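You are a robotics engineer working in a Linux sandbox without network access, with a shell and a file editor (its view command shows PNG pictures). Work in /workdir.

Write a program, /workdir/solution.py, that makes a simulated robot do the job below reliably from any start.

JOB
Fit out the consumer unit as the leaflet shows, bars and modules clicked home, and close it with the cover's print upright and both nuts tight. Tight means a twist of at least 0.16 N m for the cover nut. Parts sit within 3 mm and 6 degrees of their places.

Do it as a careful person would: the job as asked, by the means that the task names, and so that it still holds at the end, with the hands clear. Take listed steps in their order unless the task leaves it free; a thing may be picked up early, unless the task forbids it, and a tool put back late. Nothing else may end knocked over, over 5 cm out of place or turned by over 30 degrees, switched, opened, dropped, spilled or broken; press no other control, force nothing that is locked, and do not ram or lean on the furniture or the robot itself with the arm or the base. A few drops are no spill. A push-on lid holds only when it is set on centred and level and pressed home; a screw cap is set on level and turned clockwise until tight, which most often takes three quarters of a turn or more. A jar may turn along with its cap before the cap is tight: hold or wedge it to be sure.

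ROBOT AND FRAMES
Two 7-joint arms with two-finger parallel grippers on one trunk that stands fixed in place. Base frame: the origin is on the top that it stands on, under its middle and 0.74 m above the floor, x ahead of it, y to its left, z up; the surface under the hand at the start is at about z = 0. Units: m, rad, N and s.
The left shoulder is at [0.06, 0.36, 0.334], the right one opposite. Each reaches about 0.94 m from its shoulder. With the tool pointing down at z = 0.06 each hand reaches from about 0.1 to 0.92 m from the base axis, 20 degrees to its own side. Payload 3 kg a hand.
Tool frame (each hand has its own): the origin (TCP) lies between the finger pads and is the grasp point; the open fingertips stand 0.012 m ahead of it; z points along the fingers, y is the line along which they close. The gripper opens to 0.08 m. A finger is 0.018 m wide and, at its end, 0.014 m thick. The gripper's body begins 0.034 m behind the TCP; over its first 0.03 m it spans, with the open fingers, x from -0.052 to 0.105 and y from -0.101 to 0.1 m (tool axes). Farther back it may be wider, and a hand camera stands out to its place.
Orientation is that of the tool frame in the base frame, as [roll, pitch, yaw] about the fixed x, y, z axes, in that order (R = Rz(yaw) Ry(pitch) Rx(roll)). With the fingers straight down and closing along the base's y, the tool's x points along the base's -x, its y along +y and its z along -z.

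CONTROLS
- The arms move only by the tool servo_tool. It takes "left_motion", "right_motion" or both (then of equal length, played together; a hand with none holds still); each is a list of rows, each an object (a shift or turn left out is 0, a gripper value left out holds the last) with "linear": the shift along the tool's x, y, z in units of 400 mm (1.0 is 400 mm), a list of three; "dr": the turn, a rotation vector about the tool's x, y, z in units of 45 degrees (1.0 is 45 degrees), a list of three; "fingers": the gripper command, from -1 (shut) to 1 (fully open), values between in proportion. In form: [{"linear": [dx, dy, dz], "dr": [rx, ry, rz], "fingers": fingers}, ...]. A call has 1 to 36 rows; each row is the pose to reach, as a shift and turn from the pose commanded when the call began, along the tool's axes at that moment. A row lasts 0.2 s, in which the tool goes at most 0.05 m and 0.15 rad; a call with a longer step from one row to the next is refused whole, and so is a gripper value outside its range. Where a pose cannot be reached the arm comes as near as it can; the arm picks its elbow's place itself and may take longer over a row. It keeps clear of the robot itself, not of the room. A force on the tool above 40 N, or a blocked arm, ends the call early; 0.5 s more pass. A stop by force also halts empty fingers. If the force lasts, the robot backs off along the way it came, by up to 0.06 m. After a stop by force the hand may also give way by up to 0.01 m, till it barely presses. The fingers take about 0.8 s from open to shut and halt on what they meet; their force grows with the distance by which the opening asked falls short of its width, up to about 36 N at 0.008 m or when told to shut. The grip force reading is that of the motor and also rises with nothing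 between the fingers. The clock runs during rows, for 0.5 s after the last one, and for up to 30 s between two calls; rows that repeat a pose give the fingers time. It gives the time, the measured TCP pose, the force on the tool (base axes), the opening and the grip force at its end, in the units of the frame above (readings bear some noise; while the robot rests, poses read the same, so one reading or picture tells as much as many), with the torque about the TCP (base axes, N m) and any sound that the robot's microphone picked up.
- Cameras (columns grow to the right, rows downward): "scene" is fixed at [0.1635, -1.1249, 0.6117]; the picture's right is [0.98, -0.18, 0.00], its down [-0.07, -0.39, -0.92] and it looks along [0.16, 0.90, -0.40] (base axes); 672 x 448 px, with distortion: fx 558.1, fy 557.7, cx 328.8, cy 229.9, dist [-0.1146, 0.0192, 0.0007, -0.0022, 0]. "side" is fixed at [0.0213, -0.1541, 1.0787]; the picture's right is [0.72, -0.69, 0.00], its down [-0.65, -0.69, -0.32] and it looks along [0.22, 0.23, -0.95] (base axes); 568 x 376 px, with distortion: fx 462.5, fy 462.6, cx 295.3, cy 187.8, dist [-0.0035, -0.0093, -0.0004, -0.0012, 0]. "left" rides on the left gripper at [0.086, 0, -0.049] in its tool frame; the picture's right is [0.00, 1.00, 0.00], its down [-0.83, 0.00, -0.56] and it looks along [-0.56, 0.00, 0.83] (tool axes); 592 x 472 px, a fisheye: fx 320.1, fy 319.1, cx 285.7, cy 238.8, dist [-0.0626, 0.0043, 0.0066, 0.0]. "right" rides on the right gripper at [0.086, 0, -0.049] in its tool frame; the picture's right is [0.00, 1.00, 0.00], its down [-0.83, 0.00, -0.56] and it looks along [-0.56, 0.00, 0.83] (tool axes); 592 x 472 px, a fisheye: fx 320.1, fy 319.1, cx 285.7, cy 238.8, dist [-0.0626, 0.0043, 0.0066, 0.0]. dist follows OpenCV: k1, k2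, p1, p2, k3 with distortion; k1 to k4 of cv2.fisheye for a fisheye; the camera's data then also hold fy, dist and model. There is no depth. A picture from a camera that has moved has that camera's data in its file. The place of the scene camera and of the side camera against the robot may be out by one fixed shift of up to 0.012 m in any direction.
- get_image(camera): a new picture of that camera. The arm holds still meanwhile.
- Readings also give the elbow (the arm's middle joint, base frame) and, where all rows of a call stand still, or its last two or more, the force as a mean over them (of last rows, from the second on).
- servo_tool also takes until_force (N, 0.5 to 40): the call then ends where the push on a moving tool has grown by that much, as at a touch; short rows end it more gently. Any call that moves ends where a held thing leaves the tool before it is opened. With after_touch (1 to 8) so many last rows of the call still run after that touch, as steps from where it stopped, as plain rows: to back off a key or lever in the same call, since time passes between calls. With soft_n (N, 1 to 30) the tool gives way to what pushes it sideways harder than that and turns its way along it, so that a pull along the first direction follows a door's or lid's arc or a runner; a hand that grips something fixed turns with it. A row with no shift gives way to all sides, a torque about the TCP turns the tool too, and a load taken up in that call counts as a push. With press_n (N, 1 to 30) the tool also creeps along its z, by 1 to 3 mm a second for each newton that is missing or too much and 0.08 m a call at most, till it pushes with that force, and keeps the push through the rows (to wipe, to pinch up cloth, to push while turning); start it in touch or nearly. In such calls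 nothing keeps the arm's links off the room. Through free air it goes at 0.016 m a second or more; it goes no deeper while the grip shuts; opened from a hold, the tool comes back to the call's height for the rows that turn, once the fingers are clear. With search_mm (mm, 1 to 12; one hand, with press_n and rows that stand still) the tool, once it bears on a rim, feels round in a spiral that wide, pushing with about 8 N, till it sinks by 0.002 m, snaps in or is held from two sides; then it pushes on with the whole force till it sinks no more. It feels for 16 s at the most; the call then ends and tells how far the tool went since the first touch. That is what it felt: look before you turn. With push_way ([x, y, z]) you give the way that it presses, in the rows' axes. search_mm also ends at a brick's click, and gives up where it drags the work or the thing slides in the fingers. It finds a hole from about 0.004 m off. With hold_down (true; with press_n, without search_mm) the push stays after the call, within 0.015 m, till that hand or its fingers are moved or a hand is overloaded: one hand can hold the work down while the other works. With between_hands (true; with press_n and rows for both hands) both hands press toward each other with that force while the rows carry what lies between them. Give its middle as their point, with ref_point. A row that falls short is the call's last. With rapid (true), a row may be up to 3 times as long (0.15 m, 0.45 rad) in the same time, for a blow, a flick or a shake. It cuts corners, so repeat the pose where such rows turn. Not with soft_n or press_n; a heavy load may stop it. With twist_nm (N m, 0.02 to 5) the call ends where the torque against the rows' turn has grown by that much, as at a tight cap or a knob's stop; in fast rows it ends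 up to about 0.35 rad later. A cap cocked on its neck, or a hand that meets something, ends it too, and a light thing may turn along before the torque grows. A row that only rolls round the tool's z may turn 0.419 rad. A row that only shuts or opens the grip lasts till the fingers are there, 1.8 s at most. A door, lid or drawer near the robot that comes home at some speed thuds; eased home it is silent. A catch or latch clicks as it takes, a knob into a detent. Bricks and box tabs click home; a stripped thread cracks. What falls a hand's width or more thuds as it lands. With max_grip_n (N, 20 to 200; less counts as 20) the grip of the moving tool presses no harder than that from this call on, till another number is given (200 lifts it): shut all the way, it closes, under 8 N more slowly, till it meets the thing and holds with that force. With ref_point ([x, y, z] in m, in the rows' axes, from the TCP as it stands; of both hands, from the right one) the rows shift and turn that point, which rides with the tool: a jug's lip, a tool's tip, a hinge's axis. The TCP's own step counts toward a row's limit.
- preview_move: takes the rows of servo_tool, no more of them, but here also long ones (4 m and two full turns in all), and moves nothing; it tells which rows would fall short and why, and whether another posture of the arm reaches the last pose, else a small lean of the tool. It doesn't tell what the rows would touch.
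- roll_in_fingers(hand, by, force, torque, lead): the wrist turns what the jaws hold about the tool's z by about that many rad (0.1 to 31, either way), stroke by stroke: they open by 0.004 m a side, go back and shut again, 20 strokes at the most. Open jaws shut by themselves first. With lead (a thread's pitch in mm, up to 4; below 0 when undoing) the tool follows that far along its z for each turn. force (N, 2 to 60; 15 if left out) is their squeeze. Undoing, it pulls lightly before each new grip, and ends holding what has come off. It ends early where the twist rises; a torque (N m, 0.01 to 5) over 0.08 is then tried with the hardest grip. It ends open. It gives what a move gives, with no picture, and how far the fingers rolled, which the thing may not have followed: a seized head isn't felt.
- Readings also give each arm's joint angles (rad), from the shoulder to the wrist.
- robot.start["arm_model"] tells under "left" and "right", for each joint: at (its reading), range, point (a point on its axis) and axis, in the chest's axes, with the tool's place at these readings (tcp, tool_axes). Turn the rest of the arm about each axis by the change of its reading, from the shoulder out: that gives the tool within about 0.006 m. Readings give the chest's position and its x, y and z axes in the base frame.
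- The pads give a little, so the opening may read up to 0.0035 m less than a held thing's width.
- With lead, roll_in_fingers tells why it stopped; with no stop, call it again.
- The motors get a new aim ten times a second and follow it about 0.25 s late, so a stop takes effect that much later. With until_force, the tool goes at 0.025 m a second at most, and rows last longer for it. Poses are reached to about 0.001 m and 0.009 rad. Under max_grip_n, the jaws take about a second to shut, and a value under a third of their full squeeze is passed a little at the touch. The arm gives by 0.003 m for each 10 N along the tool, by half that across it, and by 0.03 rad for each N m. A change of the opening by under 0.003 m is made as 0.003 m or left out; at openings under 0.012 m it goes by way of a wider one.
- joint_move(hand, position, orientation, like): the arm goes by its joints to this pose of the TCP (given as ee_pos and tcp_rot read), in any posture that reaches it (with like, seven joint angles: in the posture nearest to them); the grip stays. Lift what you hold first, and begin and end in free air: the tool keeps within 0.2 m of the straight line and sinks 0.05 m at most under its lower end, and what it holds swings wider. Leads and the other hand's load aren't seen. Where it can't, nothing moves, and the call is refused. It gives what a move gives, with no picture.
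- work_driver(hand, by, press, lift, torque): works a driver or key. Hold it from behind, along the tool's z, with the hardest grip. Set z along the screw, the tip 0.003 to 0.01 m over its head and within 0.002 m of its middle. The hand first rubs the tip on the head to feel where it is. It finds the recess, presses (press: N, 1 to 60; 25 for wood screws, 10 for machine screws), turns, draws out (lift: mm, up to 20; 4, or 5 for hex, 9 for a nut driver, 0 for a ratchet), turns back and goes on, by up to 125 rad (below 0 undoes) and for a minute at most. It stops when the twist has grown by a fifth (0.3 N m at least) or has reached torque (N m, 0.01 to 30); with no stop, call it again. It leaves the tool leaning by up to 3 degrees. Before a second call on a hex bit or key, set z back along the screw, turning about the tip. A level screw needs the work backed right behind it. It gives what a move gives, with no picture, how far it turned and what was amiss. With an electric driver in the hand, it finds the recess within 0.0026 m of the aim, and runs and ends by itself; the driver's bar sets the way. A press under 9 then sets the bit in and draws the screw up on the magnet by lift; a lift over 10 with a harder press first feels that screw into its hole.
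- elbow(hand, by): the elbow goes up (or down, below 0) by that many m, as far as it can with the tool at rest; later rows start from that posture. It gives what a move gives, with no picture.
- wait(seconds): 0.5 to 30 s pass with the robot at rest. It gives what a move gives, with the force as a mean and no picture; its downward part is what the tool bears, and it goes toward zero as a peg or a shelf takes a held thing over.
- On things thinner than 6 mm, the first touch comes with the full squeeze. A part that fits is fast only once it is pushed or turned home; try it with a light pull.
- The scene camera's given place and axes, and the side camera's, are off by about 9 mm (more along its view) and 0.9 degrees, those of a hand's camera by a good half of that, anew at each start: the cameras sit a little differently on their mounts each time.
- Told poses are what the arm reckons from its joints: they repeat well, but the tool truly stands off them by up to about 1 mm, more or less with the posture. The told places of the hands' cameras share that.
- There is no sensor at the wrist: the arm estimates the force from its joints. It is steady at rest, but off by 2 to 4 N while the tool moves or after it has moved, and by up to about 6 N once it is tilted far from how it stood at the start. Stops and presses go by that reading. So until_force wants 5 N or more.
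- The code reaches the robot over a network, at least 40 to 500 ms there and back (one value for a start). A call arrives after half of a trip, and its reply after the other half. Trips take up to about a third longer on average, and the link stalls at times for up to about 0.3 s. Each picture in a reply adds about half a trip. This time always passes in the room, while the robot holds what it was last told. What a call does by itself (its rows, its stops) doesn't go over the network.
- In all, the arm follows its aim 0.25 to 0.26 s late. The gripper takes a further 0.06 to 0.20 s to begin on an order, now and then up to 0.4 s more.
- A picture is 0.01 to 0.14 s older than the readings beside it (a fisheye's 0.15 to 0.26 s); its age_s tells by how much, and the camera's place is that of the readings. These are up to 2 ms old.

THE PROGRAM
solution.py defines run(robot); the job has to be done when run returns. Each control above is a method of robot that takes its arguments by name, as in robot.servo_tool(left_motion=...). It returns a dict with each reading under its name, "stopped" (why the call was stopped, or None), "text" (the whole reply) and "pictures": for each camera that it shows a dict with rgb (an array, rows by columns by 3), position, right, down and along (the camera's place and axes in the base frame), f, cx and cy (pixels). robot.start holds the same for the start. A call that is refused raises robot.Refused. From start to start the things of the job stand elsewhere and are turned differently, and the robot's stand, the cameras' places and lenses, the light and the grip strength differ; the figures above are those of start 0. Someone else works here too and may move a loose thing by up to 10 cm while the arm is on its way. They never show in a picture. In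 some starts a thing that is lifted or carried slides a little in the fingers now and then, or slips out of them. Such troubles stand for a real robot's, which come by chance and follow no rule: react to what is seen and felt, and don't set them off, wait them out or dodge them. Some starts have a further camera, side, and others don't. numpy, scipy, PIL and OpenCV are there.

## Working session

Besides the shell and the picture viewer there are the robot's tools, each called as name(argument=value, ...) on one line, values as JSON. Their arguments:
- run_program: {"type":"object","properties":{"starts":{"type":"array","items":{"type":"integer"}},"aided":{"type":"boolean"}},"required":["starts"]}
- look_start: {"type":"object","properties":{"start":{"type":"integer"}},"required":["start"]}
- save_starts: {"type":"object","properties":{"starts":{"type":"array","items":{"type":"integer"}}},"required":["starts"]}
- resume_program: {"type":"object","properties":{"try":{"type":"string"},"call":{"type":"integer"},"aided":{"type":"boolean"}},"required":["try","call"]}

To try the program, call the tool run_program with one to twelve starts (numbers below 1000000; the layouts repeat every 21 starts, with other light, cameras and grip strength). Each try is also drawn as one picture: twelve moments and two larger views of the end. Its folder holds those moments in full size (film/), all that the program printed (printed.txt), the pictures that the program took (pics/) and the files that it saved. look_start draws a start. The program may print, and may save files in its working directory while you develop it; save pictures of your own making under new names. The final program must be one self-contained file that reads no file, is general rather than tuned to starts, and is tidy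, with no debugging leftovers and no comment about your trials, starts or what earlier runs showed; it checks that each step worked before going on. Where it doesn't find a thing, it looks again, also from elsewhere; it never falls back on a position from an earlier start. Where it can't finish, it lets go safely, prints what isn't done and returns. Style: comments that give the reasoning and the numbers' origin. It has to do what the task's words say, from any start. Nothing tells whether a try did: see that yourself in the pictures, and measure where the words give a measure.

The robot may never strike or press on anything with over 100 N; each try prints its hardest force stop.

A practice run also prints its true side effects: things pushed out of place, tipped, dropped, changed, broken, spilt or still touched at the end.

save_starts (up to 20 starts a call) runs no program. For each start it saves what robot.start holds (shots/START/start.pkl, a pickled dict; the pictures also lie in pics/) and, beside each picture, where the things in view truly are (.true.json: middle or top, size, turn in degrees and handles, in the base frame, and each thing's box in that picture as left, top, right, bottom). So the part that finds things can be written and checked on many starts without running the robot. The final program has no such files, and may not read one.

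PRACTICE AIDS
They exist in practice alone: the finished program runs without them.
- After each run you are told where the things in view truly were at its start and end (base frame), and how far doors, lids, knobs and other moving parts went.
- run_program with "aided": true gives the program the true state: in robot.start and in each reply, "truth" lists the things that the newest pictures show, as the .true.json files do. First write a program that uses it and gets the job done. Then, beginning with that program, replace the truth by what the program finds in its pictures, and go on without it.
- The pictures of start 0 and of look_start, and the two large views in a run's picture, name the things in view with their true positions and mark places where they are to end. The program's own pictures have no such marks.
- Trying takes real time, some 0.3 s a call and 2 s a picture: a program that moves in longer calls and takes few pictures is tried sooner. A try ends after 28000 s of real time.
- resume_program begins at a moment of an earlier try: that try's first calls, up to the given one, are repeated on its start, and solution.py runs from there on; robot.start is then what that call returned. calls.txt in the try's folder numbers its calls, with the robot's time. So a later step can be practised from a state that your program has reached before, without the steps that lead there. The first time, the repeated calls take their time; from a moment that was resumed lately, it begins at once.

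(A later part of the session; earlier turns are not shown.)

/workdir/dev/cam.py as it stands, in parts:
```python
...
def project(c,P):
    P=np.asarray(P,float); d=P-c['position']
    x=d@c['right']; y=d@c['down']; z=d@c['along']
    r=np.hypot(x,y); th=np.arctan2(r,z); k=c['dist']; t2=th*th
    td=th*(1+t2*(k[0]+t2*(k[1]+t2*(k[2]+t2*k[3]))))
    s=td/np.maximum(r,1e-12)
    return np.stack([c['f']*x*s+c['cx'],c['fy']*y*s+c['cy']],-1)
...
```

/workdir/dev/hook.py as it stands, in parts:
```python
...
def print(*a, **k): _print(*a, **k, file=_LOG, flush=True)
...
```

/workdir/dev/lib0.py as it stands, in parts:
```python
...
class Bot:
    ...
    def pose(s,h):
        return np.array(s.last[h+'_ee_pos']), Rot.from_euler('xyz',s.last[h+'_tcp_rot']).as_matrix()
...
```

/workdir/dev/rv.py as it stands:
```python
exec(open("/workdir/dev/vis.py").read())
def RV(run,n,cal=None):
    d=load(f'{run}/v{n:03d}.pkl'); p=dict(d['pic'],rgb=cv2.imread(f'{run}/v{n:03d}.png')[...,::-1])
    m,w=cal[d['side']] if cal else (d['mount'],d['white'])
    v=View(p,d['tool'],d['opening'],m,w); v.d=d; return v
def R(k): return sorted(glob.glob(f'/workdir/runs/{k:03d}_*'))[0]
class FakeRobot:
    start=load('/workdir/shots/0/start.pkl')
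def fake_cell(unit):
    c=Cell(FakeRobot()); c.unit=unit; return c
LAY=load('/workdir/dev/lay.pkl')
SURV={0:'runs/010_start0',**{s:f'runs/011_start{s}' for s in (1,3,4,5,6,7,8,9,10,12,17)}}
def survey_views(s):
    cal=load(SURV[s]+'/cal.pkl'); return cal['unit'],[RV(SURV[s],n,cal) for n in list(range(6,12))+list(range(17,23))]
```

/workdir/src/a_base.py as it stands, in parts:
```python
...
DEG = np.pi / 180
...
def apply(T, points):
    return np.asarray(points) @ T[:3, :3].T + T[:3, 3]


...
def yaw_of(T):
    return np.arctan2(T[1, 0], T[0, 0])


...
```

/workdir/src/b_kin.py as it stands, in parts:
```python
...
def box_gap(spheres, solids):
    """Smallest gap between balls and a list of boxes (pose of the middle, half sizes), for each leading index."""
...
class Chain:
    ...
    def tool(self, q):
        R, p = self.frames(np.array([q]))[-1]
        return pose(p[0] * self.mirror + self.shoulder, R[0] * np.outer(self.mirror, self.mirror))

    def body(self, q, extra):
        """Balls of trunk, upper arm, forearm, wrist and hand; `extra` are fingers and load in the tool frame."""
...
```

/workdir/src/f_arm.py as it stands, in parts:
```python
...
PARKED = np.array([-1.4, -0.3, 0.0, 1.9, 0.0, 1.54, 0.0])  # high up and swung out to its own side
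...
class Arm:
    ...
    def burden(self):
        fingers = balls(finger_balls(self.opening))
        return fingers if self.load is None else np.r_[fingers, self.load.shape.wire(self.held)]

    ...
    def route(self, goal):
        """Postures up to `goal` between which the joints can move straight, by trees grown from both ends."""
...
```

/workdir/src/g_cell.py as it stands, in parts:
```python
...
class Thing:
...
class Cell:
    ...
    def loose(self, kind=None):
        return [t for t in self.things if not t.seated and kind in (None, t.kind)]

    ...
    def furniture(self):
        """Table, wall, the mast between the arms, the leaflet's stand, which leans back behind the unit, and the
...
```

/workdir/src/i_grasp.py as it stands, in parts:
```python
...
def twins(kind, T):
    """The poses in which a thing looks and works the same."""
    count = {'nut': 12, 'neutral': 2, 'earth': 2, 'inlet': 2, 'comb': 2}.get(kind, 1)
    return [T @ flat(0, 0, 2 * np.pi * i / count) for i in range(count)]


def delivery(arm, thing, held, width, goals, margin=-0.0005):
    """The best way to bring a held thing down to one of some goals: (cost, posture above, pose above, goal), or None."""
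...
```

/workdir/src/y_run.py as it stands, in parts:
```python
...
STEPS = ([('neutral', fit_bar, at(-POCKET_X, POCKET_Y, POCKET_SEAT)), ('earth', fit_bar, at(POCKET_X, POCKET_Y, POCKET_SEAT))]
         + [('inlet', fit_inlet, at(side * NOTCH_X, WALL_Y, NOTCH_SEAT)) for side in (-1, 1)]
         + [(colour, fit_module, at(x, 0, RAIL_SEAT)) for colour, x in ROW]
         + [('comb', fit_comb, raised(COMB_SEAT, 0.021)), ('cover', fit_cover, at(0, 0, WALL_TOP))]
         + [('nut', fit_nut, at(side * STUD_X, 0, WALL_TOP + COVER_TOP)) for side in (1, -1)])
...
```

```bash
cd /workdir; cat > dev/sum.sh <<'EOF'
#!/bin/bash
for d in /workdir/runs/$1_*; do echo "== $(basename $d) snaps $(grep -o snap $d/log.txt | wc -l) pops $(grep -o pop $d/log.txt | wc -l)"
grep -n -e '^[a-zA-Z]' -e '^   twist' -e 'passed its' -e searched -e 'comb borne' -e '  turn ' -e 'blocked' $d/log.txt | grep -v -e STEP | sed 's/; the commanded pose.*//; s/stopped in row . //; s/the force on the tool passed its//; s/(the readings.*//' | cut -c1-${2:-150}; done
EOF
chmod +x dev/sum.sh; dev/sum.sh 036
```

```text
== 036_start3 snaps 13 pops 0
294:   comb borne 0.1 [-1.1  1.6  0.2] [-0.24 -0.24  0.07] -0.3 -0.1 -0.2 -0 4 -2
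339:   twist -0.22 -0.10 [-0.26 -0.22 -0.31 -0.19 -0.15 -0.06 -0.01 -0.02 -0.02 -0.14 -0.12 -0.1  -0.09  0.    0.07  0.01 -0.09 -0.02] 
344:   twist 0.13 0.21 [ 0.08  0.01 -0.09 -0.17 -0.05  0.05  0.06  0.11  0.    0.09  0.21  0.12  0.09  0.08  0.12  0.12  0.04  0.15] 
347:   twist 0.06 -0.21 [ 0.04  0.1  -0.02 -0.05  0.    0.    0.04  0.06  0.06  0.2   0.13  0.11 -0.02 -0.09 -0.06 -0.03 -0.15 -0.17] 
350:   twist -0.08 -0.27 [-0.01 -0.01 -0.02  0.09  0.19  0.21  0.14  0.25  0.24  0.17  0.04 -0.03 -0.08 -0.17 -0.26 -0.38 -0.2  -0.16] 
374:   twist -0.25 -0.17 [-0.17 -0.12 -0.01 -0.05 -0.06  0.    0.06  0.06  0.12  0.04 -0.13 -0.03 -0.03  0.11  0.09  0.17 -0.08  0.02] 
377:   twist -0.22 -0.07 [-0.05  0.17  0.07  0.    0.1   0.12  0.12  0.12 -0.01  0.13  0.08  0.13  0.21  0.15  0.16  0.17  0.13  0.14] 
380:   twist -0.14 0.07 [ 0.02  0.03  0.09  0.17  0.15  0.21  0.11  0.13  0.12  0.08  0.03  0.06  0.01  0.02 -0.01  0.09  0.15  0.16] 
383:   twist 0.12 0.07 [-0.09 -0.01 -0.08 -0.05 -0.03  0.13  0.09  0.11  0.07  0.03 -0.08 -0.08  0.04 -0.04  0.03  0.04  0.01  0.07] 
386:   twist 0.06 -0.33 [ 0.13  0.01 -0.02  0.01  0.12 -0.02 -0.03  0.08  0.02 -0.01 -0.01 -0.1  -0.17 -0.23 -0.24 -0.34 -0.42 -0.25] 
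389:   twist -0.27 -0.14 [-0.17 -0.13 -0.1  -0.14 -0.22 -0.2  -0.13 -0.05 -0.1  -0.11 -0.07 -0.04 -0.1  -0.07 -0.12 -0.09 -0.03  0.  ] 
392:   twist -0.10 0.08 [0.05 0.11 0.14 0.14 0.27 0.27 0.36] 
== 036_start4 snaps 14 pops 1
47:earth: the earth does not click
65:earth: the earth does not click
90:earth: the earth does not click
358:   comb borne -0.2 [ 2.5  0.7 -0.2] [-0.14  0.31  0.04] 0.2 0.1 0.1 -3 2 -1
400:   twist 0.03 -0.07 [ 0.09  0.02  0.01 -0.03 -0.12 -0.06  0.01  0.02  0.07  0.04  0.03  0.01  0.21  0.18  0.17  0.24  0.18  0.12] 
412:   twist 0.05 0.05 [0.25 0.28 0.25 0.23 0.13 0.14 0.05 0.11 0.05 0.19 0.06 0.   0.05 0.01 0.04 0.12 0.11 0.24] 
445:   twist 0.09 0.06 [ 0.05  0.01 -0.04 -0.02 -0.02 -0.03  0.04  0.06  0.07  0.11  0.12  0.12  0.11  0.01  0.1   0.02  0.11  0.17] 
452:   twist 0.14 0.05 [ 0.05  0.03  0.05  0.06  0.01  0.05 -0.04  0.    0.07  0.17  0.17  0.12  0.04 -0.03 -0.07 -0.02  0.06  0.1 ] 
456:   twist 0.03 0.06 [ 0.12  0.11  0.01  0.1   0.11  0.21  0.15  0.23  0.07  0.12 -0.01  0.01  0.07  0.02  0.09  0.05  0.13  0.17] 
462:   twist 0.06 -0.08 [-0.04  0.05  0.07  0.14  0.22  0.18  0.25  0.24  0.14  0.02  0.06  0.01  0.15  0.06  0.08  0.07  0.01 -0.05] 
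== 036_start5 snaps 13 pops 0
294:   comb borne -0.7 [ 0.6 -0.4 -0.4] [0.02 0.23 0.18] -0.1 -0.1 0.1 -2 -1 1
338:   twist -0.12 -0.11 [ 0.07 -0.01  0.03  0.    0.08  0.11  0.16  0.06  0.17  0.22  0.3   0.26  0.22  0.14  0.15  0.21  0.13  0.05] 
345:   [1419] joint r 552.2 -255.9 133.7 F 0 -2 -1 w18.7   limit at 53 N 
346:nut: stopped (right hand):  limit at 53 N 
367:   twist 0.11 0.14 [0.11 0.12 0.16 0.18 0.18 0.18 0.16 0.22 0.18 0.25 0.2  0.26 0.25 0.18 0.23 0.19 0.24 0.21] 
== 036_start6 snaps 13 pops 0
28:   [294] joint r 505.9 -127.2 122.0 F 0 0 2 w80.1   limit at 58 N 
29:earth: stopped (right hand):  limit at 58 N 
317:   comb borne 0.4 [-0.3 -0.6  2. ] [0.1  0.04 0.2 ] -0.3 0.2 0.3 1 -1 0
356:   twist 0.09 0.26 [0.16 0.22 0.19 0.12 0.18 0.15 0.29 0.13 0.26 0.28 0.27 0.3 ] 
386:   twist 0.16 0.20 [0.15 0.1  0.1  0.01 0.12 0.16 0.1  0.27 0.18 0.13 0.13 0.12 0.27 0.15 0.29 0.24 0.23 0.21] 
```

```bash
cd /workdir; sed -n '22,36p' runs/036_start6/log.txt | cut -c1-150; echo; sed -n '340,350p' runs/036_start5/log.txt | cut -c1-150; awk '$2>283 && $2<300' runs/036_start6/calls.txt; awk '$2>1405 && $2<1425' runs/036_start5/calls.txt; echo; sed -n '22,110p' runs/036_start4/log.txt | grep -v -e '^   slid' | cut -c1-110 | awk '!/servo/ || /touch|snap|pop/'
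```

```text
== checkpoint 0 after call 117 clock 253 cpu 81
STEP 1 earth
   v27   sight earth 1.00 -0.5 0.2 -0.0 -0 -0 -1
   tow left [185.6 410.7  36.7] yaw -176.2 tilt 50.0 -> [229.9 302.9  36.7] yaw -131.2 tilt 50.0 
   [272] servo l 185.7 411.0 36.8 F 2 1 0 w0.0  touch
   choice right cost 55 q [0.8 0.8 0.6 1.9 0.2 0.3 2. ] [210.8 325.3  19.4] yaw 123.5 tilt 30.0 
   [294] joint r 505.9 -127.2 122.0 F 0 0 2 w80.1  the force on the tool passed its limit at 58 N (the readings are from 
earth: stopped (right hand): the force on the tool passed its limit at 58 N (the readings are from after the stop); the commanded pose is now the meas
   choice right cost 55 q [0.8 0.8 0.6 1.9 0.2 0.3 2. ] [210.8 325.3  19.4] yaw 123.5 tilt 30.0 
   v28   sight earth 0.88 -7.7 -0.6 0.0 0 -0 -94
   v29   sight earth 0.98 -5.8 -0.0 0.0 -0 -0 5
   tow left [218.  307.9  36.9] yaw 103.4 tilt 45.0 -> [229.4 189.   36.9] yaw 73.4 tilt 45.0 
   [334] servo l 218.1 307.9 37.0 F 3 1 2 w0.0  touch
   [340] servo l 229.9 189.0 36.9 F 2 4 5 w0.0  
   choice right cost 37 q [ 1.2  0.4  0.1  2.  -0.1  0.7 -0.2] [231.2 221.   27.5] yaw -91.1 tilt 0.0 

   placed 0.87 -1.2 -0.1 0.6 0 -4 -0
== checkpoint 17 after call 861 clock 1402 cpu 199
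STEP 18 nut
   choice right cost 12 q [-0.1  0.3 -0.   2.3 -0.   0.5 -0.5] [ 573.  -409.9   22.5] yaw -156.0 tilt 0.0 
   v89   sight nut 0.94 0.1 -0.3 0.0 -0 0 -0
   [1419] joint r 552.2 -255.9 133.7 F 0 -2 -1 w18.7  the force on the tool passed its limit at 53 N (the readings are from 
nut: stopped (right hand): the force on the tool passed its limit at 53 N (the readings are from after the stop); the commanded pose is now the measur
   v90   held nut 0.93 -0.1 0.1 -0.1 -0 -0 -0
   slid nut 0.94 -0.2 0.2 0.0 -0 -4 -0
   unit 0.99 -0.2 -0.4 -0.1 -0 -0 -0
   v91   held nut 0.98 0.0 0.1 0.1 -0 -0 -0
129 283.3 s joint_move
130 286.3 s joint_move
131 290.1 s joint_move
132 292.0 s joint_move
133 294.1 s joint_move
134 295.8 s wait
135 297.2 s wait
136 299.9 s joint_move
862 1407.2 s joint_move
863 1408.4 s servo_tool
864 1409.4 s wait
865 1409.5 s get_image
866 1409.7 s preview_move
867 1410.9 s servo_tool
868 1412.3 s servo_tool
869 1414.7 s servo_tool
870 1415.9 s servo_tool
871 1417.7 s servo_tool
872 1419.4 s joint_move
873 1420.5 s wait
874 1421.6 s wait
875 1423.8 s joint_move
876 1424.9 s wait
877 1424.9 s get_image

   choice right cost 24 q [ 1.2  0.4  0.2  2.1 -0.2  0.6 -0.2] [152.8 210.3  16.5] yaw -78.6 tilt 0.0 
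   v27   sight earth 0.76 5.1 0.5 0.0 0 0 -108
   v28   held earth 0.63 -0.0 0.2 -0.0 0 0 -0
   unit 0.98 -0.2 -0.2 0.1 -0 -1 0
   v29   held earth 0.67 0.0 0.1 -0.1 0 0 0
   unit 0.96 0.2 -0.1 0.7 -0 1 -3
   [249] servo r 422.1 -110.7 45.3 F -1 0 -1 w13.2  touch
   touch 0 0 0.1 -0.0 2.8 1 -3 5
   [252] servo r 423.1 -110.9 45.1 F 1 0 -1 w13.2  touch
   touch 0 0.8 -0.1 -1.0 2.6 1 -4 -3
   [255] servo r 421.0 -110.7 45.2 F 0 -2 0 w13.2  touch
   touch 0 -0.8 -0.1 1.0 2.7 -6 5 -3
   [258] servo r 421.9 -111.2 44.9 F 0 -1 -1 w13.2  touch
   touch 1.2 0 -0.5 0.2 2.4 3 3 -4
   pressed False -1.3 -0.3 0.7 -4 -2 -0
earth: the earth does not click
   v30   held earth 0.57 -0.0 0.0 -0.1 0 -0 0
   unit 0.98 -0.1 -0.3 -0.1 -0 -1 0
   v31   held earth 0.65 0.0 -0.0 -0.0 0 0 -1
   unit 0.94 0.2 0.1 0.4 -0 1 -2
   [281] servo r 421.6 -110.8 42.9 F 0 1 -2 w13.2  touch
   touch 0 0 -0.2 0.7 0.7 3 3 -1
   pressed False 0.2 -0.3 0.3 -7 -5 -1
earth: the earth does not click
   [303] servo r 200.4 150.1 17.1 F 1 -1 -1 w13.2  touch
   choice right cost 15 q [ 1.3  0.3  0.   2.3 -0.   0.5 -0.3] [200.  150.   16.5] yaw -90.1 tilt 0.0 
   v32   sight earth 0.95 5.5 -0.3 -0.0 0 -0 -4
   v33   held earth 0.89 -0.1 0.2 0.0 -0 0 1
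   unit 0.98 0.2 -0.1 -0.1 -0 -1 0
   v34   held earth 0.87 0.0 0.2 -0.1 0 0 0
   unit 0.97 0.3 -0.1 0.7 -0 1 -4
   [331] servo r 422.1 -110.0 45.1 F 1 4 -2 w13.2  touch
   touch 0 0 0.6 -0.1 2.8 -2 2 6
   [334] servo r 422.2 -110.0 44.9 F -2 4 -2 w13.2  touch
   touch 0 0.8 0.6 -0.2 2.6 -2 -0 -2
   [337] servo r 422.0 -111.7 44.6 F 0 0 1 w13.2  touch
   touch 0 -0.8 -1.1 0.2 2.3 7 2 -5
   pressed False -0.7 -0.1 0.8 -2 -5 -7
earth: the earth does not click
   v35   held earth 0.76 -0.0 0.0 -0.1 0 0 1
   unit 0.99 -0.0 -0.3 -0.1 0 -1 -0
   v36   held earth 0.79 -0.0 -0.0 -0.0 -0 0 1
   unit 0.99 0.4 0.1 0.5 -0 1 -4
   touch 0 0 1.1 -0.1 1.2 -4 -7 1
   [362] servo r 422.0 -109.3 41.2 F -2 -1 16 w13.2 snap 
   pressed True 1.7 0.2 -0.8 -5 -17 3
== checkpoint 1 after call 257 clock 366 cpu 87
STEP 2 inlet
   choice right cost 10 q [ 1.2  0.  -0.   2.7 -0.   0.4  0.2] [219.   10.5  24. ] yaw -124.8 tilt 0.0 
   v37   sight inlet 0.94 0.2 0.4 -0.0 0 -0 22
   v38   held inlet 0.95 -0.1 0.1 -0.0 -0 -0 0
   unit 0.86 0.0 -0.2 0.1 1 -0 0
   v39   held inlet 0.91 0.0 0.0 0.0 -0 0 0
```

```bash
cd /workdir; for s in 3 4; do awk '/STEP 17/,0' runs/036_start$s/log.txt | grep -e rolled -e 'roll_' -e STEP -e placed | sed 's/the twist at the wrist//' | cut -c1-100 | awk '{printf "%s; ", ($1=="rolled")? $2 : ($1=="STEP"? "\n"$0 : ($1=="placed"? $0 : "stop"))}'; echo; done; sed -n '326,338p' runs/036_start3/log.txt | cut -c1-200
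```

```text
STEP 17 nut; 6.301; 6.301; 6.301; 6.301; 6.301; stop; 5.742; stop; 0.035; stop; 0.035; stop; 0.035;    placed 0.89 -1.5 -0.2 0.3 1 -7 0; 
STEP 18 nut; 6.301; 6.301; 6.301; 6.301; 6.301; stop; 5.742; stop; 0.035; stop; 0.401; stop; 0.035; stop; 0.035; stop; 0.017; stop; 0.017;    placed 0.84 0.4 0.4 0.1 -0 2 0; 

STEP 17 nut; 6.301; 6.301; 6.301; 6.301; 6.301; stop; 5.864; stop; 0.017;    placed 0.89 -1.3 -0.0 0.2 1 -6 -0; 
STEP 18 nut; 6.301; 6.301; 6.301; 6.301; 6.301; stop; 5.48; stop; 0.017; stop; 0.0; stop; 0.0;    placed 0.86 0.1 0.5 -0.1 -1 -0 -0; 
   unit 0.83 0.0 -0.0 0.1 0 -0 0
   home -0.1 -0.2 -0.0 -2 3 1
   [1117] servo r 359.2 -83.3 111.0 F -2 2 3 w19.0  touch
   touch 0 0 -0.2 -0.9 -0.0 -4 3 1
   rolled 6.301 [360.  -82.8 110.1] yaw -151.4 tilt 0.1 0.0313 
   rolled 6.301 [360.4 -82.8 110. ] yaw -152.4 tilt 0.1 0.0313 
   rolled 6.301 [360.  -82.8 107.8] yaw -153.7 tilt 0.2 0.0313 
   rolled 6.301 [359.9 -82.9 109.2] yaw -154.8 tilt 0.3 0.031 
   rolled 6.301 [359.9 -82.9 108.5] yaw -155.5 tilt 0.3 0.031 
   [1306] roll_ r 360.0 -82.8 108.9 F -2 0 1 w30.8  the twist at the wrist rose to the torque asked for
   rolled 5.742 [360.  -82.8 108.9] yaw -70.4 tilt 0.2 0.0308 
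   [1309] servo r 360.1 -83.2 110.2 F 1 6 0 w18.5  
   [1321] servo r 360.0 -83.5 110.2 F -1 7 1 w18.6  
```

```bash
cd /workdir; cat > dev/t51.py <<'EOF'
exec(open("dev/rv.py").read())
run='runs/036_start5'; v=RV(run,89); d=v.d; v2=RV(run,90)
c=fake_cell(d['unit']); c.things=[Thing(k,T) for k,T,s in d['things']]
for t,(k,T,s) in zip(c.things,d['things']): t.seated=s
a=c.right; a.q=d['q']; c.left.q=PARKED; nut=c.loose('nut')[0]; a.load,a.held,a.width=nut,v2.d['load'][1],0.019; a.opening=0.019
way=delivery(a,nut,a.held,a.width,twins('nut',c.unit@STEPS[18][2]),margin=-0.002)
path=[a.q]+a.route(way[1]); 
for p,q in zip(path,path[1:]):
    print('leg',p,q)
    for x in np.linspace(p,q,7):
        b=a.chain.body(x[None],a.burden()); T=a.chain.tool(x)
        print('  ',(T[:3,3]*1000).round(),round(yaw_of(T)/DEG),round(np.arccos(-T[2,2])/DEG),[round(box_gap(k,[c.furniture()[4]])[0]*1000) for k in b[2:]])
ims=[]
for r,n in (('runs/036_start5',89),('runs/036_start5',17),('runs/036_start6',17),('runs/036_start6',6)):
    v=RV(r,n); c=fake_cell(v.d['unit']); T,h=c.furniture()[4]
    im=v.rgb[...,::-1].astype(np.uint8).copy()
    for s in np.linspace(-1,1,40):
        for P in ((-1,s,-1),(-1,s,1),(-1,1,s),(-1,-1,s)):
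            u=v.project(apply(T,np.array(P)*h)); cv2.circle(im,tuple(u.astype(int)),2,(255,0,255),-1)
    ims.append(im)
cv2.imwrite('view/a.png',np.vstack([np.hstack(ims[:2]),np.hstack(ims[2:])]))
EOF
python3 dev/t51.py; ls runs/036_start5/film
```

```text
leg [-0.087  0.283 -0.009  2.347  0.005  0.51  -0.52 ] [ 0.5806  0.1379  0.042   2.3557 -0.0546  0.7778 -0.3635]
   [ 573. -410.  113.] -156 0 [159, 115, 57]
   [ 571. -348.  121.] -150 1 [172, 94, 19]
   [ 561. -288.  129.] -144 2 [179, 100, 23]
   [ 544. -231.  137.] -138 4 [194, 116, 25]
   [ 520. -176.  146.] -133 5 [214, 138, 44]
   [ 490. -126.  154.] -127 6 [238, 166, 68]
   [455. -81. 163.] -121 8 [267, 199, 97]
leg [ 0.5806  0.1379  0.042   2.3557 -0.0546  0.7778 -0.3635] [ 0.9199  0.1144  0.      2.4116 -0.      0.6156 -0.1261]
   [455. -81. 163.] -121 8 [267, 199, 97]
   [442. -60. 163.] -121 6 [278, 213, 110]
   [427. -40. 163.] -121 5 [290, 228, 123]
   [412. -20. 164.] -121 4 [303, 244, 136]
   [396.  -1. 164.] -120 3 [316, 260, 151]
   [378.  17. 165.] -120 1 [330, 277, 166]
   [360.  34. 165.] -120 0 [343, 294, 182]
00_0s.png
01_49s.png
02_98s.png
03_174s.png
04_275s.png
05_376s.png
06_586s.png
07_800s.png
08_987s.png
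09_1156s.png
10_1474s.png
11_1682s.png
```

View /workdir/view/a.png

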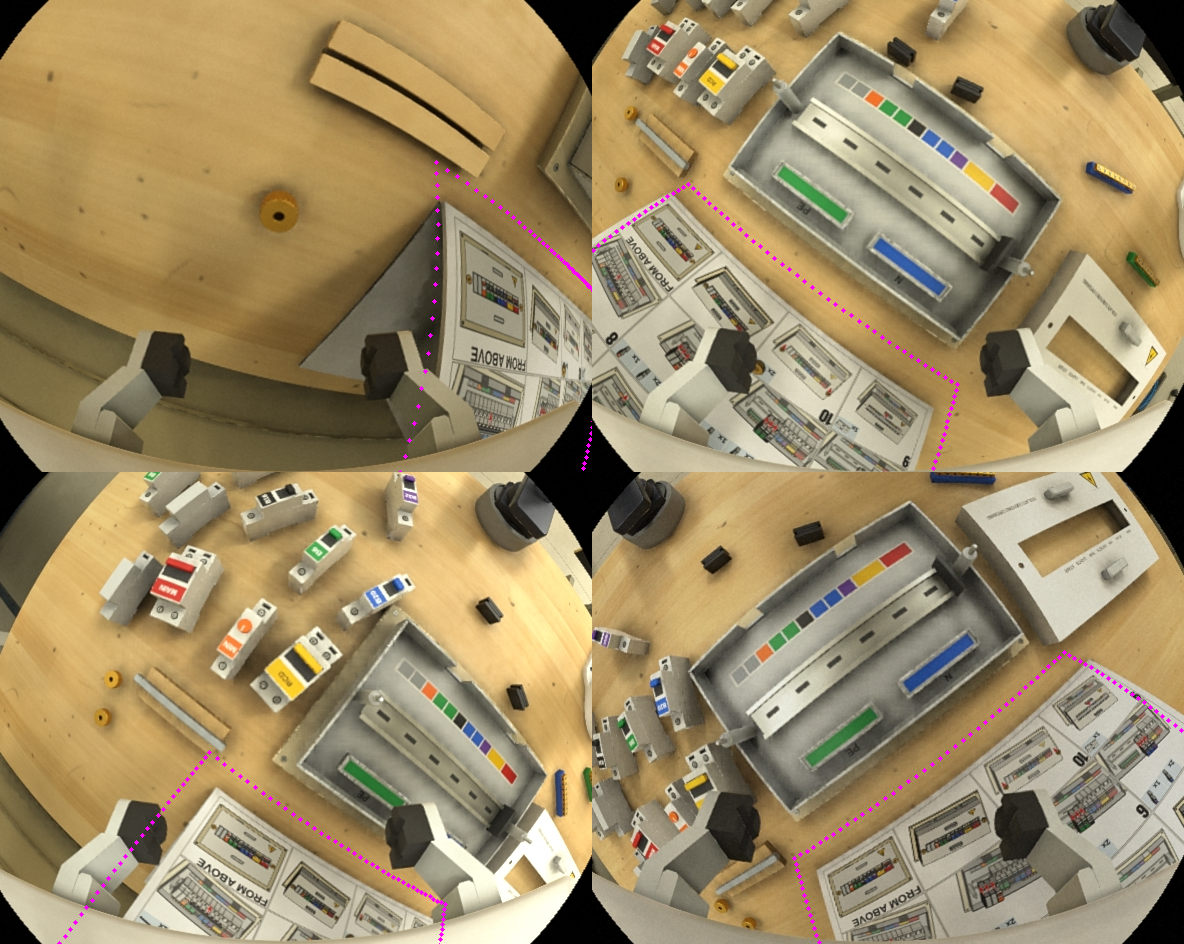

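```bash
cd /workdir && ls src dev && wc -l src/* && cat src/_head.txt src/a_base.py src/b_kin.py
```

```text
dev:
ba0.py
ba1.py
cal0.pkl
cam.py
dims.py
e1.py
e2.py
e3.py
e4.py
e5.py
ed.py
final.py
hook.py
lay.pkl
lib0.py
lib1.py
m1.py
m2.py
m3.py
meas.py
mk.sh
rv.py
sheet.py
stock0.pkl
stock1.pkl
stock10.pkl
stock12.pkl
stock17.pkl
stock3.pkl
stock4.pkl
stock5.pkl
stock6.pkl
stock7.pkl
stock8.pkl
stock9.pkl
sum.sh
t10.py
t11.py
t12.py
t13.py
t14.py
t15.py
t16.py
t17.py
t18.py
t2.py
t20.py
t21.py
t22.py
t23.py
t24.py
t25.py
t26.py
t27.py
t28.py
t3.py
t30.py
t31.py
t32.py
t33.py
t34.py
t35.py
t36.py
t37.py
t38.py
t39.py
t4.py
t40.py
t41.py
t42.py
t43.py
t44.py
t45.py
t46.py
t5.py
t50.py
t51.py
t6.py
t7.py
t8.py
t9.py
t_kin.py
truth.py
v0.py
vis.py
zoom.py

src:
_head.txt
a_base.py
b_kin.py
c_model.py
d_vision.py
e_find.py
e_search.py
f_arm.py
g_cell.py
h_survey.py
i_grasp.py
i_turn.py
j_handle.py
k_seat.py
l_close.py
y_run.py
     7 src/_head.txt
    86 src/a_base.py
   138 src/b_kin.py
   185 src/c_model.py
   166 src/d_vision.py
    74 src/e_find.py
   170 src/e_search.py
   183 src/f_arm.py
    97 src/g_cell.py
   270 src/h_survey.py
   199 src/i_grasp.py
    79 src/i_turn.py
   278 src/j_handle.py
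   160 src/k_seat.py
   120 src/l_close.py
    75 src/y_run.py
  2287 total
"""Fits out a consumer unit and closes it, with two arms and their hand cameras.

The hand cameras are first calibrated on the unit itself. All parts are then found by matching box models to the
pictures. Each part is measured again before it is taken and while it is held, and goes home by feel; a click, a
depth, a twist or a new picture confirms every step. What slips or has been moved is looked for, stood up and
taken again.
"""
import collections
import contextlib
import functools
import itertools

import cv2
import numpy as np
from scipy.ndimage import gaussian_filter1d
from scipy.optimize import least_squares
from scipy.spatial.transform import Rotation

MM = 0.001
DEG = np.pi / 180
UP = np.array([0.0, 0.0, 1.0])


class Trouble(Exception):
    """A step did not work; the caller may try it again another way."""


class NoWay(Trouble):
    """An arm cannot get to a posture; nothing has been touched."""


# ---------------------------------------------------------------- poses (4 x 4 matrices)

def turn(axis, angle):
    """Rotation matrices about x, y or z (0, 1, 2) for any array of angles."""
    angle = np.asarray(angle, float)
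    i, j = (axis + 1) % 3, (axis + 2) % 3
    R = np.zeros(angle.shape + (3, 3))
    R[..., axis, axis] = 1
    R[..., i, i] = R[..., j, j] = np.cos(angle)
    R[..., j, i] = np.sin(angle)
    R[..., i, j] = -R[..., j, i]
    return R


def pose(p=(0, 0, 0), R=None):
    T = np.eye(4)
    T[:3, 3] = p
    if R is not None:
        T[:3, :3] = R
    return T


def flat(x, y, yaw, z=0.0):
    return pose((x, y, z), turn(2, yaw))


def twist(v):
    """The pose for a shift v[:3] and a rotation vector v[3:]."""
    return pose(v[:3], cv2.Rodrigues(np.array(v[3:6], float))[0])


def untwist(T):
    return np.r_[T[:3, 3], Rotation.from_matrix(T[:3, :3]).as_rotvec()]


def inv(T):
    return pose(-T[:3, :3].T @ T[:3, 3], T[:3, :3].T)


def apply(T, points):
    return np.asarray(points) @ T[:3, :3].T + T[:3, 3]


def moved(T, shift):
    return pose(T[:3, 3] + shift, T[:3, :3])


def raised(T, dz):
    return moved(T, UP * dz)


def yaw_of(T):
    return np.arctan2(T[1, 0], T[0, 0])


def wrap(angle, period=2 * np.pi):
    return (angle + period / 2) % period - period / 2


def downward(yaw, lean=0.0):
    """Tool pointing down with its camera toward `yaw`; a positive lean lifts the camera's side."""
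    return turn(2, yaw) @ turn(1, -lean) @ np.diag([1.0, -1.0, -1.0])


# ---------------------------------------------------------------- kinematics and clearance

# Link lengths, as the distances between the axes in robot.start["arm_model"].
UPPER, FORE, CRANK, WRIST, REACH = 0.316, 0.384, 0.0825, 0.088, 0.2072

# Balls (x, y, z, radius in mm) that fill the right arm's links; the left arm is its mirror image.
BASE_BALLS = [(-50, y, -300, 75) for y in (-25, 25)] + [(0, 0, z, 82 if z < -280 else 65) for z in range(-320, -90, 35)]
SHOULDER_BALLS = [(0, -15, -95, 60), (0, -40, -50, 60), (0, -70, 0, 60), (0, 0, 0, 60), (0, 70, 0, 60)]
UPPER_BALLS = [(0, 0, 70, 72), (0, 0, 130, 62), (0, 0, 185, 60), (0, 0, 235, 60), (40, 25, 275, 60),
               (82, 55, 316, 56), (82, -55, 316, 56)]
FORE_BALLS = [(0, 0, -330, 68), (0, 0, -270, 60), (0, 0, -220, 58), (0, 45, -170, 45), (0, 80, -120, 35),
              (0, 80, -65, 42), (0, 80, 0, 50), (0, 0, 0, 50)]
WRIST_BALLS = [(-45, -15, 0, 55), (-88, 0, -38, 47), (-88, 0, 15, 47)]
# The hand, in the tool frame: flange and its button, body, the box on -x, the camera on its stalk.
HAND_BALLS = ([(0, 0, -140, 46), (0, 0, -110, 42), (-42, -42, -125, 30)]
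              + [(0, y, -75, 29) for y in range(-72, 73, 36)] + [(0, y, -51, 17) for y in range(-88, 89, 22)]
              + [(-37, y, z, 18) for y in (-8, 8) for z in (-56, -70)]
              + [(91, 0, -56, 19), (68, 0, -68, 10), (48, 0, -80, 10)])
SHUT = 0.0
OPEN = 0.08


def finger_balls(opening):
    """Each finger is 18 mm wide and 14 thick up to 6 mm behind the TCP, and spreads outward from there."""
    return [(x, side * (opening / MM / 2 + y), z, r) for side in (-1, 1) for x in (-2.5, 2.5)
            for y, z, r in ((7, 5.5, 7), (7, -2, 7.5), (11, -13, 8.5), (16, -26, 10))]


def balls(rows):
    return np.array(rows, float).reshape(-1, 4) * MM


def carry_balls(R, origin, local):
    """Local balls riding on frames (R, origin) -> array [frame, ball, 4]."""
    centres = np.einsum('nij,kj->nki', R, local[:, :3]) + origin[:, None]
    return np.concatenate([centres, np.broadcast_to(local[:, 3:], centres.shape[:2] + (1,))], axis=2)


def ball_gap(a, b):
    """Smallest gap between two sets of balls, for each leading index."""
    apart = np.linalg.norm(a[..., :, None, :3] - b[..., None, :, :3], axis=-1)
    return (apart - a[..., :, None, 3] - b[..., None, :, 3]).min(axis=(-1, -2))


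def box_gap(spheres, solids):
    """Smallest gap between balls and a list of boxes (pose of the middle, half sizes), for each leading index."""
    poses, halves = np.array([s[0] for s in solids]), np.array([s[1] for s in solids])
    local = (spheres[..., None, :, :3] - poses[:, None, :3, 3]) @ poses[:, :3, :3]
    out = np.abs(local) - halves[:, None]
    apart = np.linalg.norm(np.maximum(out, 0), axis=-1) + np.minimum(out.max(axis=-1), 0)
    return (apart - spheres[..., None, :, 3]).min(axis=(-1, -2))


def solid(T, x0, x1, y0, y1, z0, z1):
    """A box given by its bounds in mm in the frame T."""
    low, high = np.array([x0, y0, z0]) * MM, np.array([x1, y1, z1]) * MM
    return T @ pose((low + high) / 2), (high - low) / 2


class Chain:
    """One arm's geometry. The joints turn about z, y, z, y, z, y, z of the stretched, upright arm."""

    def __init__(self, start, side):
        model = start['arm_model'][side]
        self.limits = np.array(model['range'])
        self.shoulder = np.array(start['chest position']) + model['point'][0]
        self.mirror = np.array([1.0, 1.0 if side == 'right' else -1.0, 1.0])

    def frames(self, q):
        """Axes and origins of shoulder, upper arm, forearm, wrist and tool, before mirroring."""
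        R1 = turn(2, q[:, 0])
        R3 = R1 @ turn(1, q[:, 1]) @ turn(2, q[:, 2])
        R4 = R3 @ turn(1, q[:, 3])
        R5 = R4 @ turn(2, q[:, 4])
        R6 = R5 @ turn(1, q[:, 5])
        wrist = R3 @ [CRANK, 0, UPPER] + R4 @ [-CRANK, 0, FORE]
        zero = np.zeros_like(wrist)
        return (R1, zero), (R3, zero), (R5, wrist), (R6, wrist), (R6 @ turn(2, q[:, 6]), wrist + R6 @ [-WRIST, 0, REACH])

    def tool(self, q):
        R, p = self.frames(np.array([q]))[-1]
        return pose(p[0] * self.mirror + self.shoulder, R[0] * np.outer(self.mirror, self.mirror))

    def body(self, q, extra):
        """Balls of trunk, upper arm, forearm, wrist and hand; `extra` are fingers and load in the tool frame."""
        frames = self.frames(q)
        hand = np.r_[balls(HAND_BALLS), extra * np.r_[self.mirror, 1]]
        still = np.broadcast_to(np.eye(3), frames[0][0].shape), frames[0][1]
        local = [balls(b) for b in (BASE_BALLS, SHOULDER_BALLS, UPPER_BALLS, FORE_BALLS, WRIST_BALLS)] + [hand]
        parts = [carry_balls(*f, b) * np.r_[self.mirror, 1] + np.r_[self.shoulder, 0]
                 for f, b in zip((still,) + frames, local)]
        return [np.concatenate(parts[:2], axis=1)] + parts[2:]

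    def postures(self, T, count=72):
        """All postures that reach T, in closed form, for `count` angles of the last joint."""
        R = T[:3, :3] * np.outer(self.mirror, self.mirror)
        hub = (T[:3, 3] - self.shoulder) * self.mirror - REACH * R[:, 2]
        q7 = np.arange(count) * 2 * np.pi / count - np.arctan2(hub @ R[:, 1], hub @ R[:, 0])
        R6 = R @ turn(2, -q7)
        v = np.einsum('nij,ni->nj', R6, hub + WRIST * R6[:, :, 0])
        a, b = np.hypot(CRANK, UPPER), np.hypot(CRANK, FORE)
        with np.errstate(invalid='ignore'):
            q4 = np.arctan2(CRANK, UPPER) + np.arctan2(CRANK, FORE) + np.arccos(((v * v).sum(1) - a * a - b * b) / (2 * a * b))
            v4 = turn(1, -q4) @ [CRANK, 0, UPPER] + [-CRANK, 0, FORE]
            swing = np.arcsin(-v[:, 1] / v4[:, 0])
        found = []
        for q5 in (swing, np.pi - swing):
            q6 = np.arctan2(v4[:, 0] * np.cos(q5), v4[:, 2]) - np.arctan2(v[:, 0], v[:, 2])
            R3 = R6 @ turn(1, -q6) @ turn(2, -q5) @ turn(1, -q4)
            for s in (1, -1):
                found.append(np.c_[np.arctan2(s * R3[:, 1, 2], s * R3[:, 0, 2]), s * np.arccos(np.clip(R3[:, 2, 2], -1, 1)),
                                   np.arctan2(s * R3[:, 2, 1], -s * R3[:, 2, 0]), q4, q5, q6, q7])
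        middle = self.limits.mean(axis=1)
        q = np.concatenate(found)
        q = wrap(q[np.isfinite(q).all(axis=1)] - middle) + middle
        return q[self.slack(q) > 0]

    def follow(self, q, T):
        """The posture for a nearby pose that is reached from q with the least joint motion."""
        for _ in range(3):
            R, p = self.frames(q + np.r_[np.zeros((1, 7)), 1e-5 * np.eye(7)])[-1]
            slopes = np.c_[p[1:] - p[0], 0.2 * Rotation.from_matrix(R[1:] @ R[0].T).as_rotvec()].T / 1e-5
            spin = Rotation.from_matrix(T[:3, :3] * np.outer(self.mirror, self.mirror) @ R[0].T).as_rotvec()
            miss = np.r_[(T[:3, 3] - self.shoulder) * self.mirror - p[0], 0.2 * spin]
            q = q + slopes.T @ np.linalg.solve(slopes @ slopes.T + 1e-5 * np.eye(6), miss)
        return q

    def slack(self, q):
        """How far the joint nearest to its end is from it."""
        return np.minimum(q - self.limits[:, 0], self.limits[:, 1] - q).min(axis=-1)

    def own_gap(self, body):
        trunk, upper, fore, wrist, hand = body
        far = np.concatenate([fore[:, 3:], wrist, hand], axis=1)
        return np.minimum.reduce([ball_gap(far, trunk), ball_gap(far[:, 3:], upper[:, :4]),
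                                  ball_gap(hand[:, 3:], fore[:, :6]) + 0.01])
```

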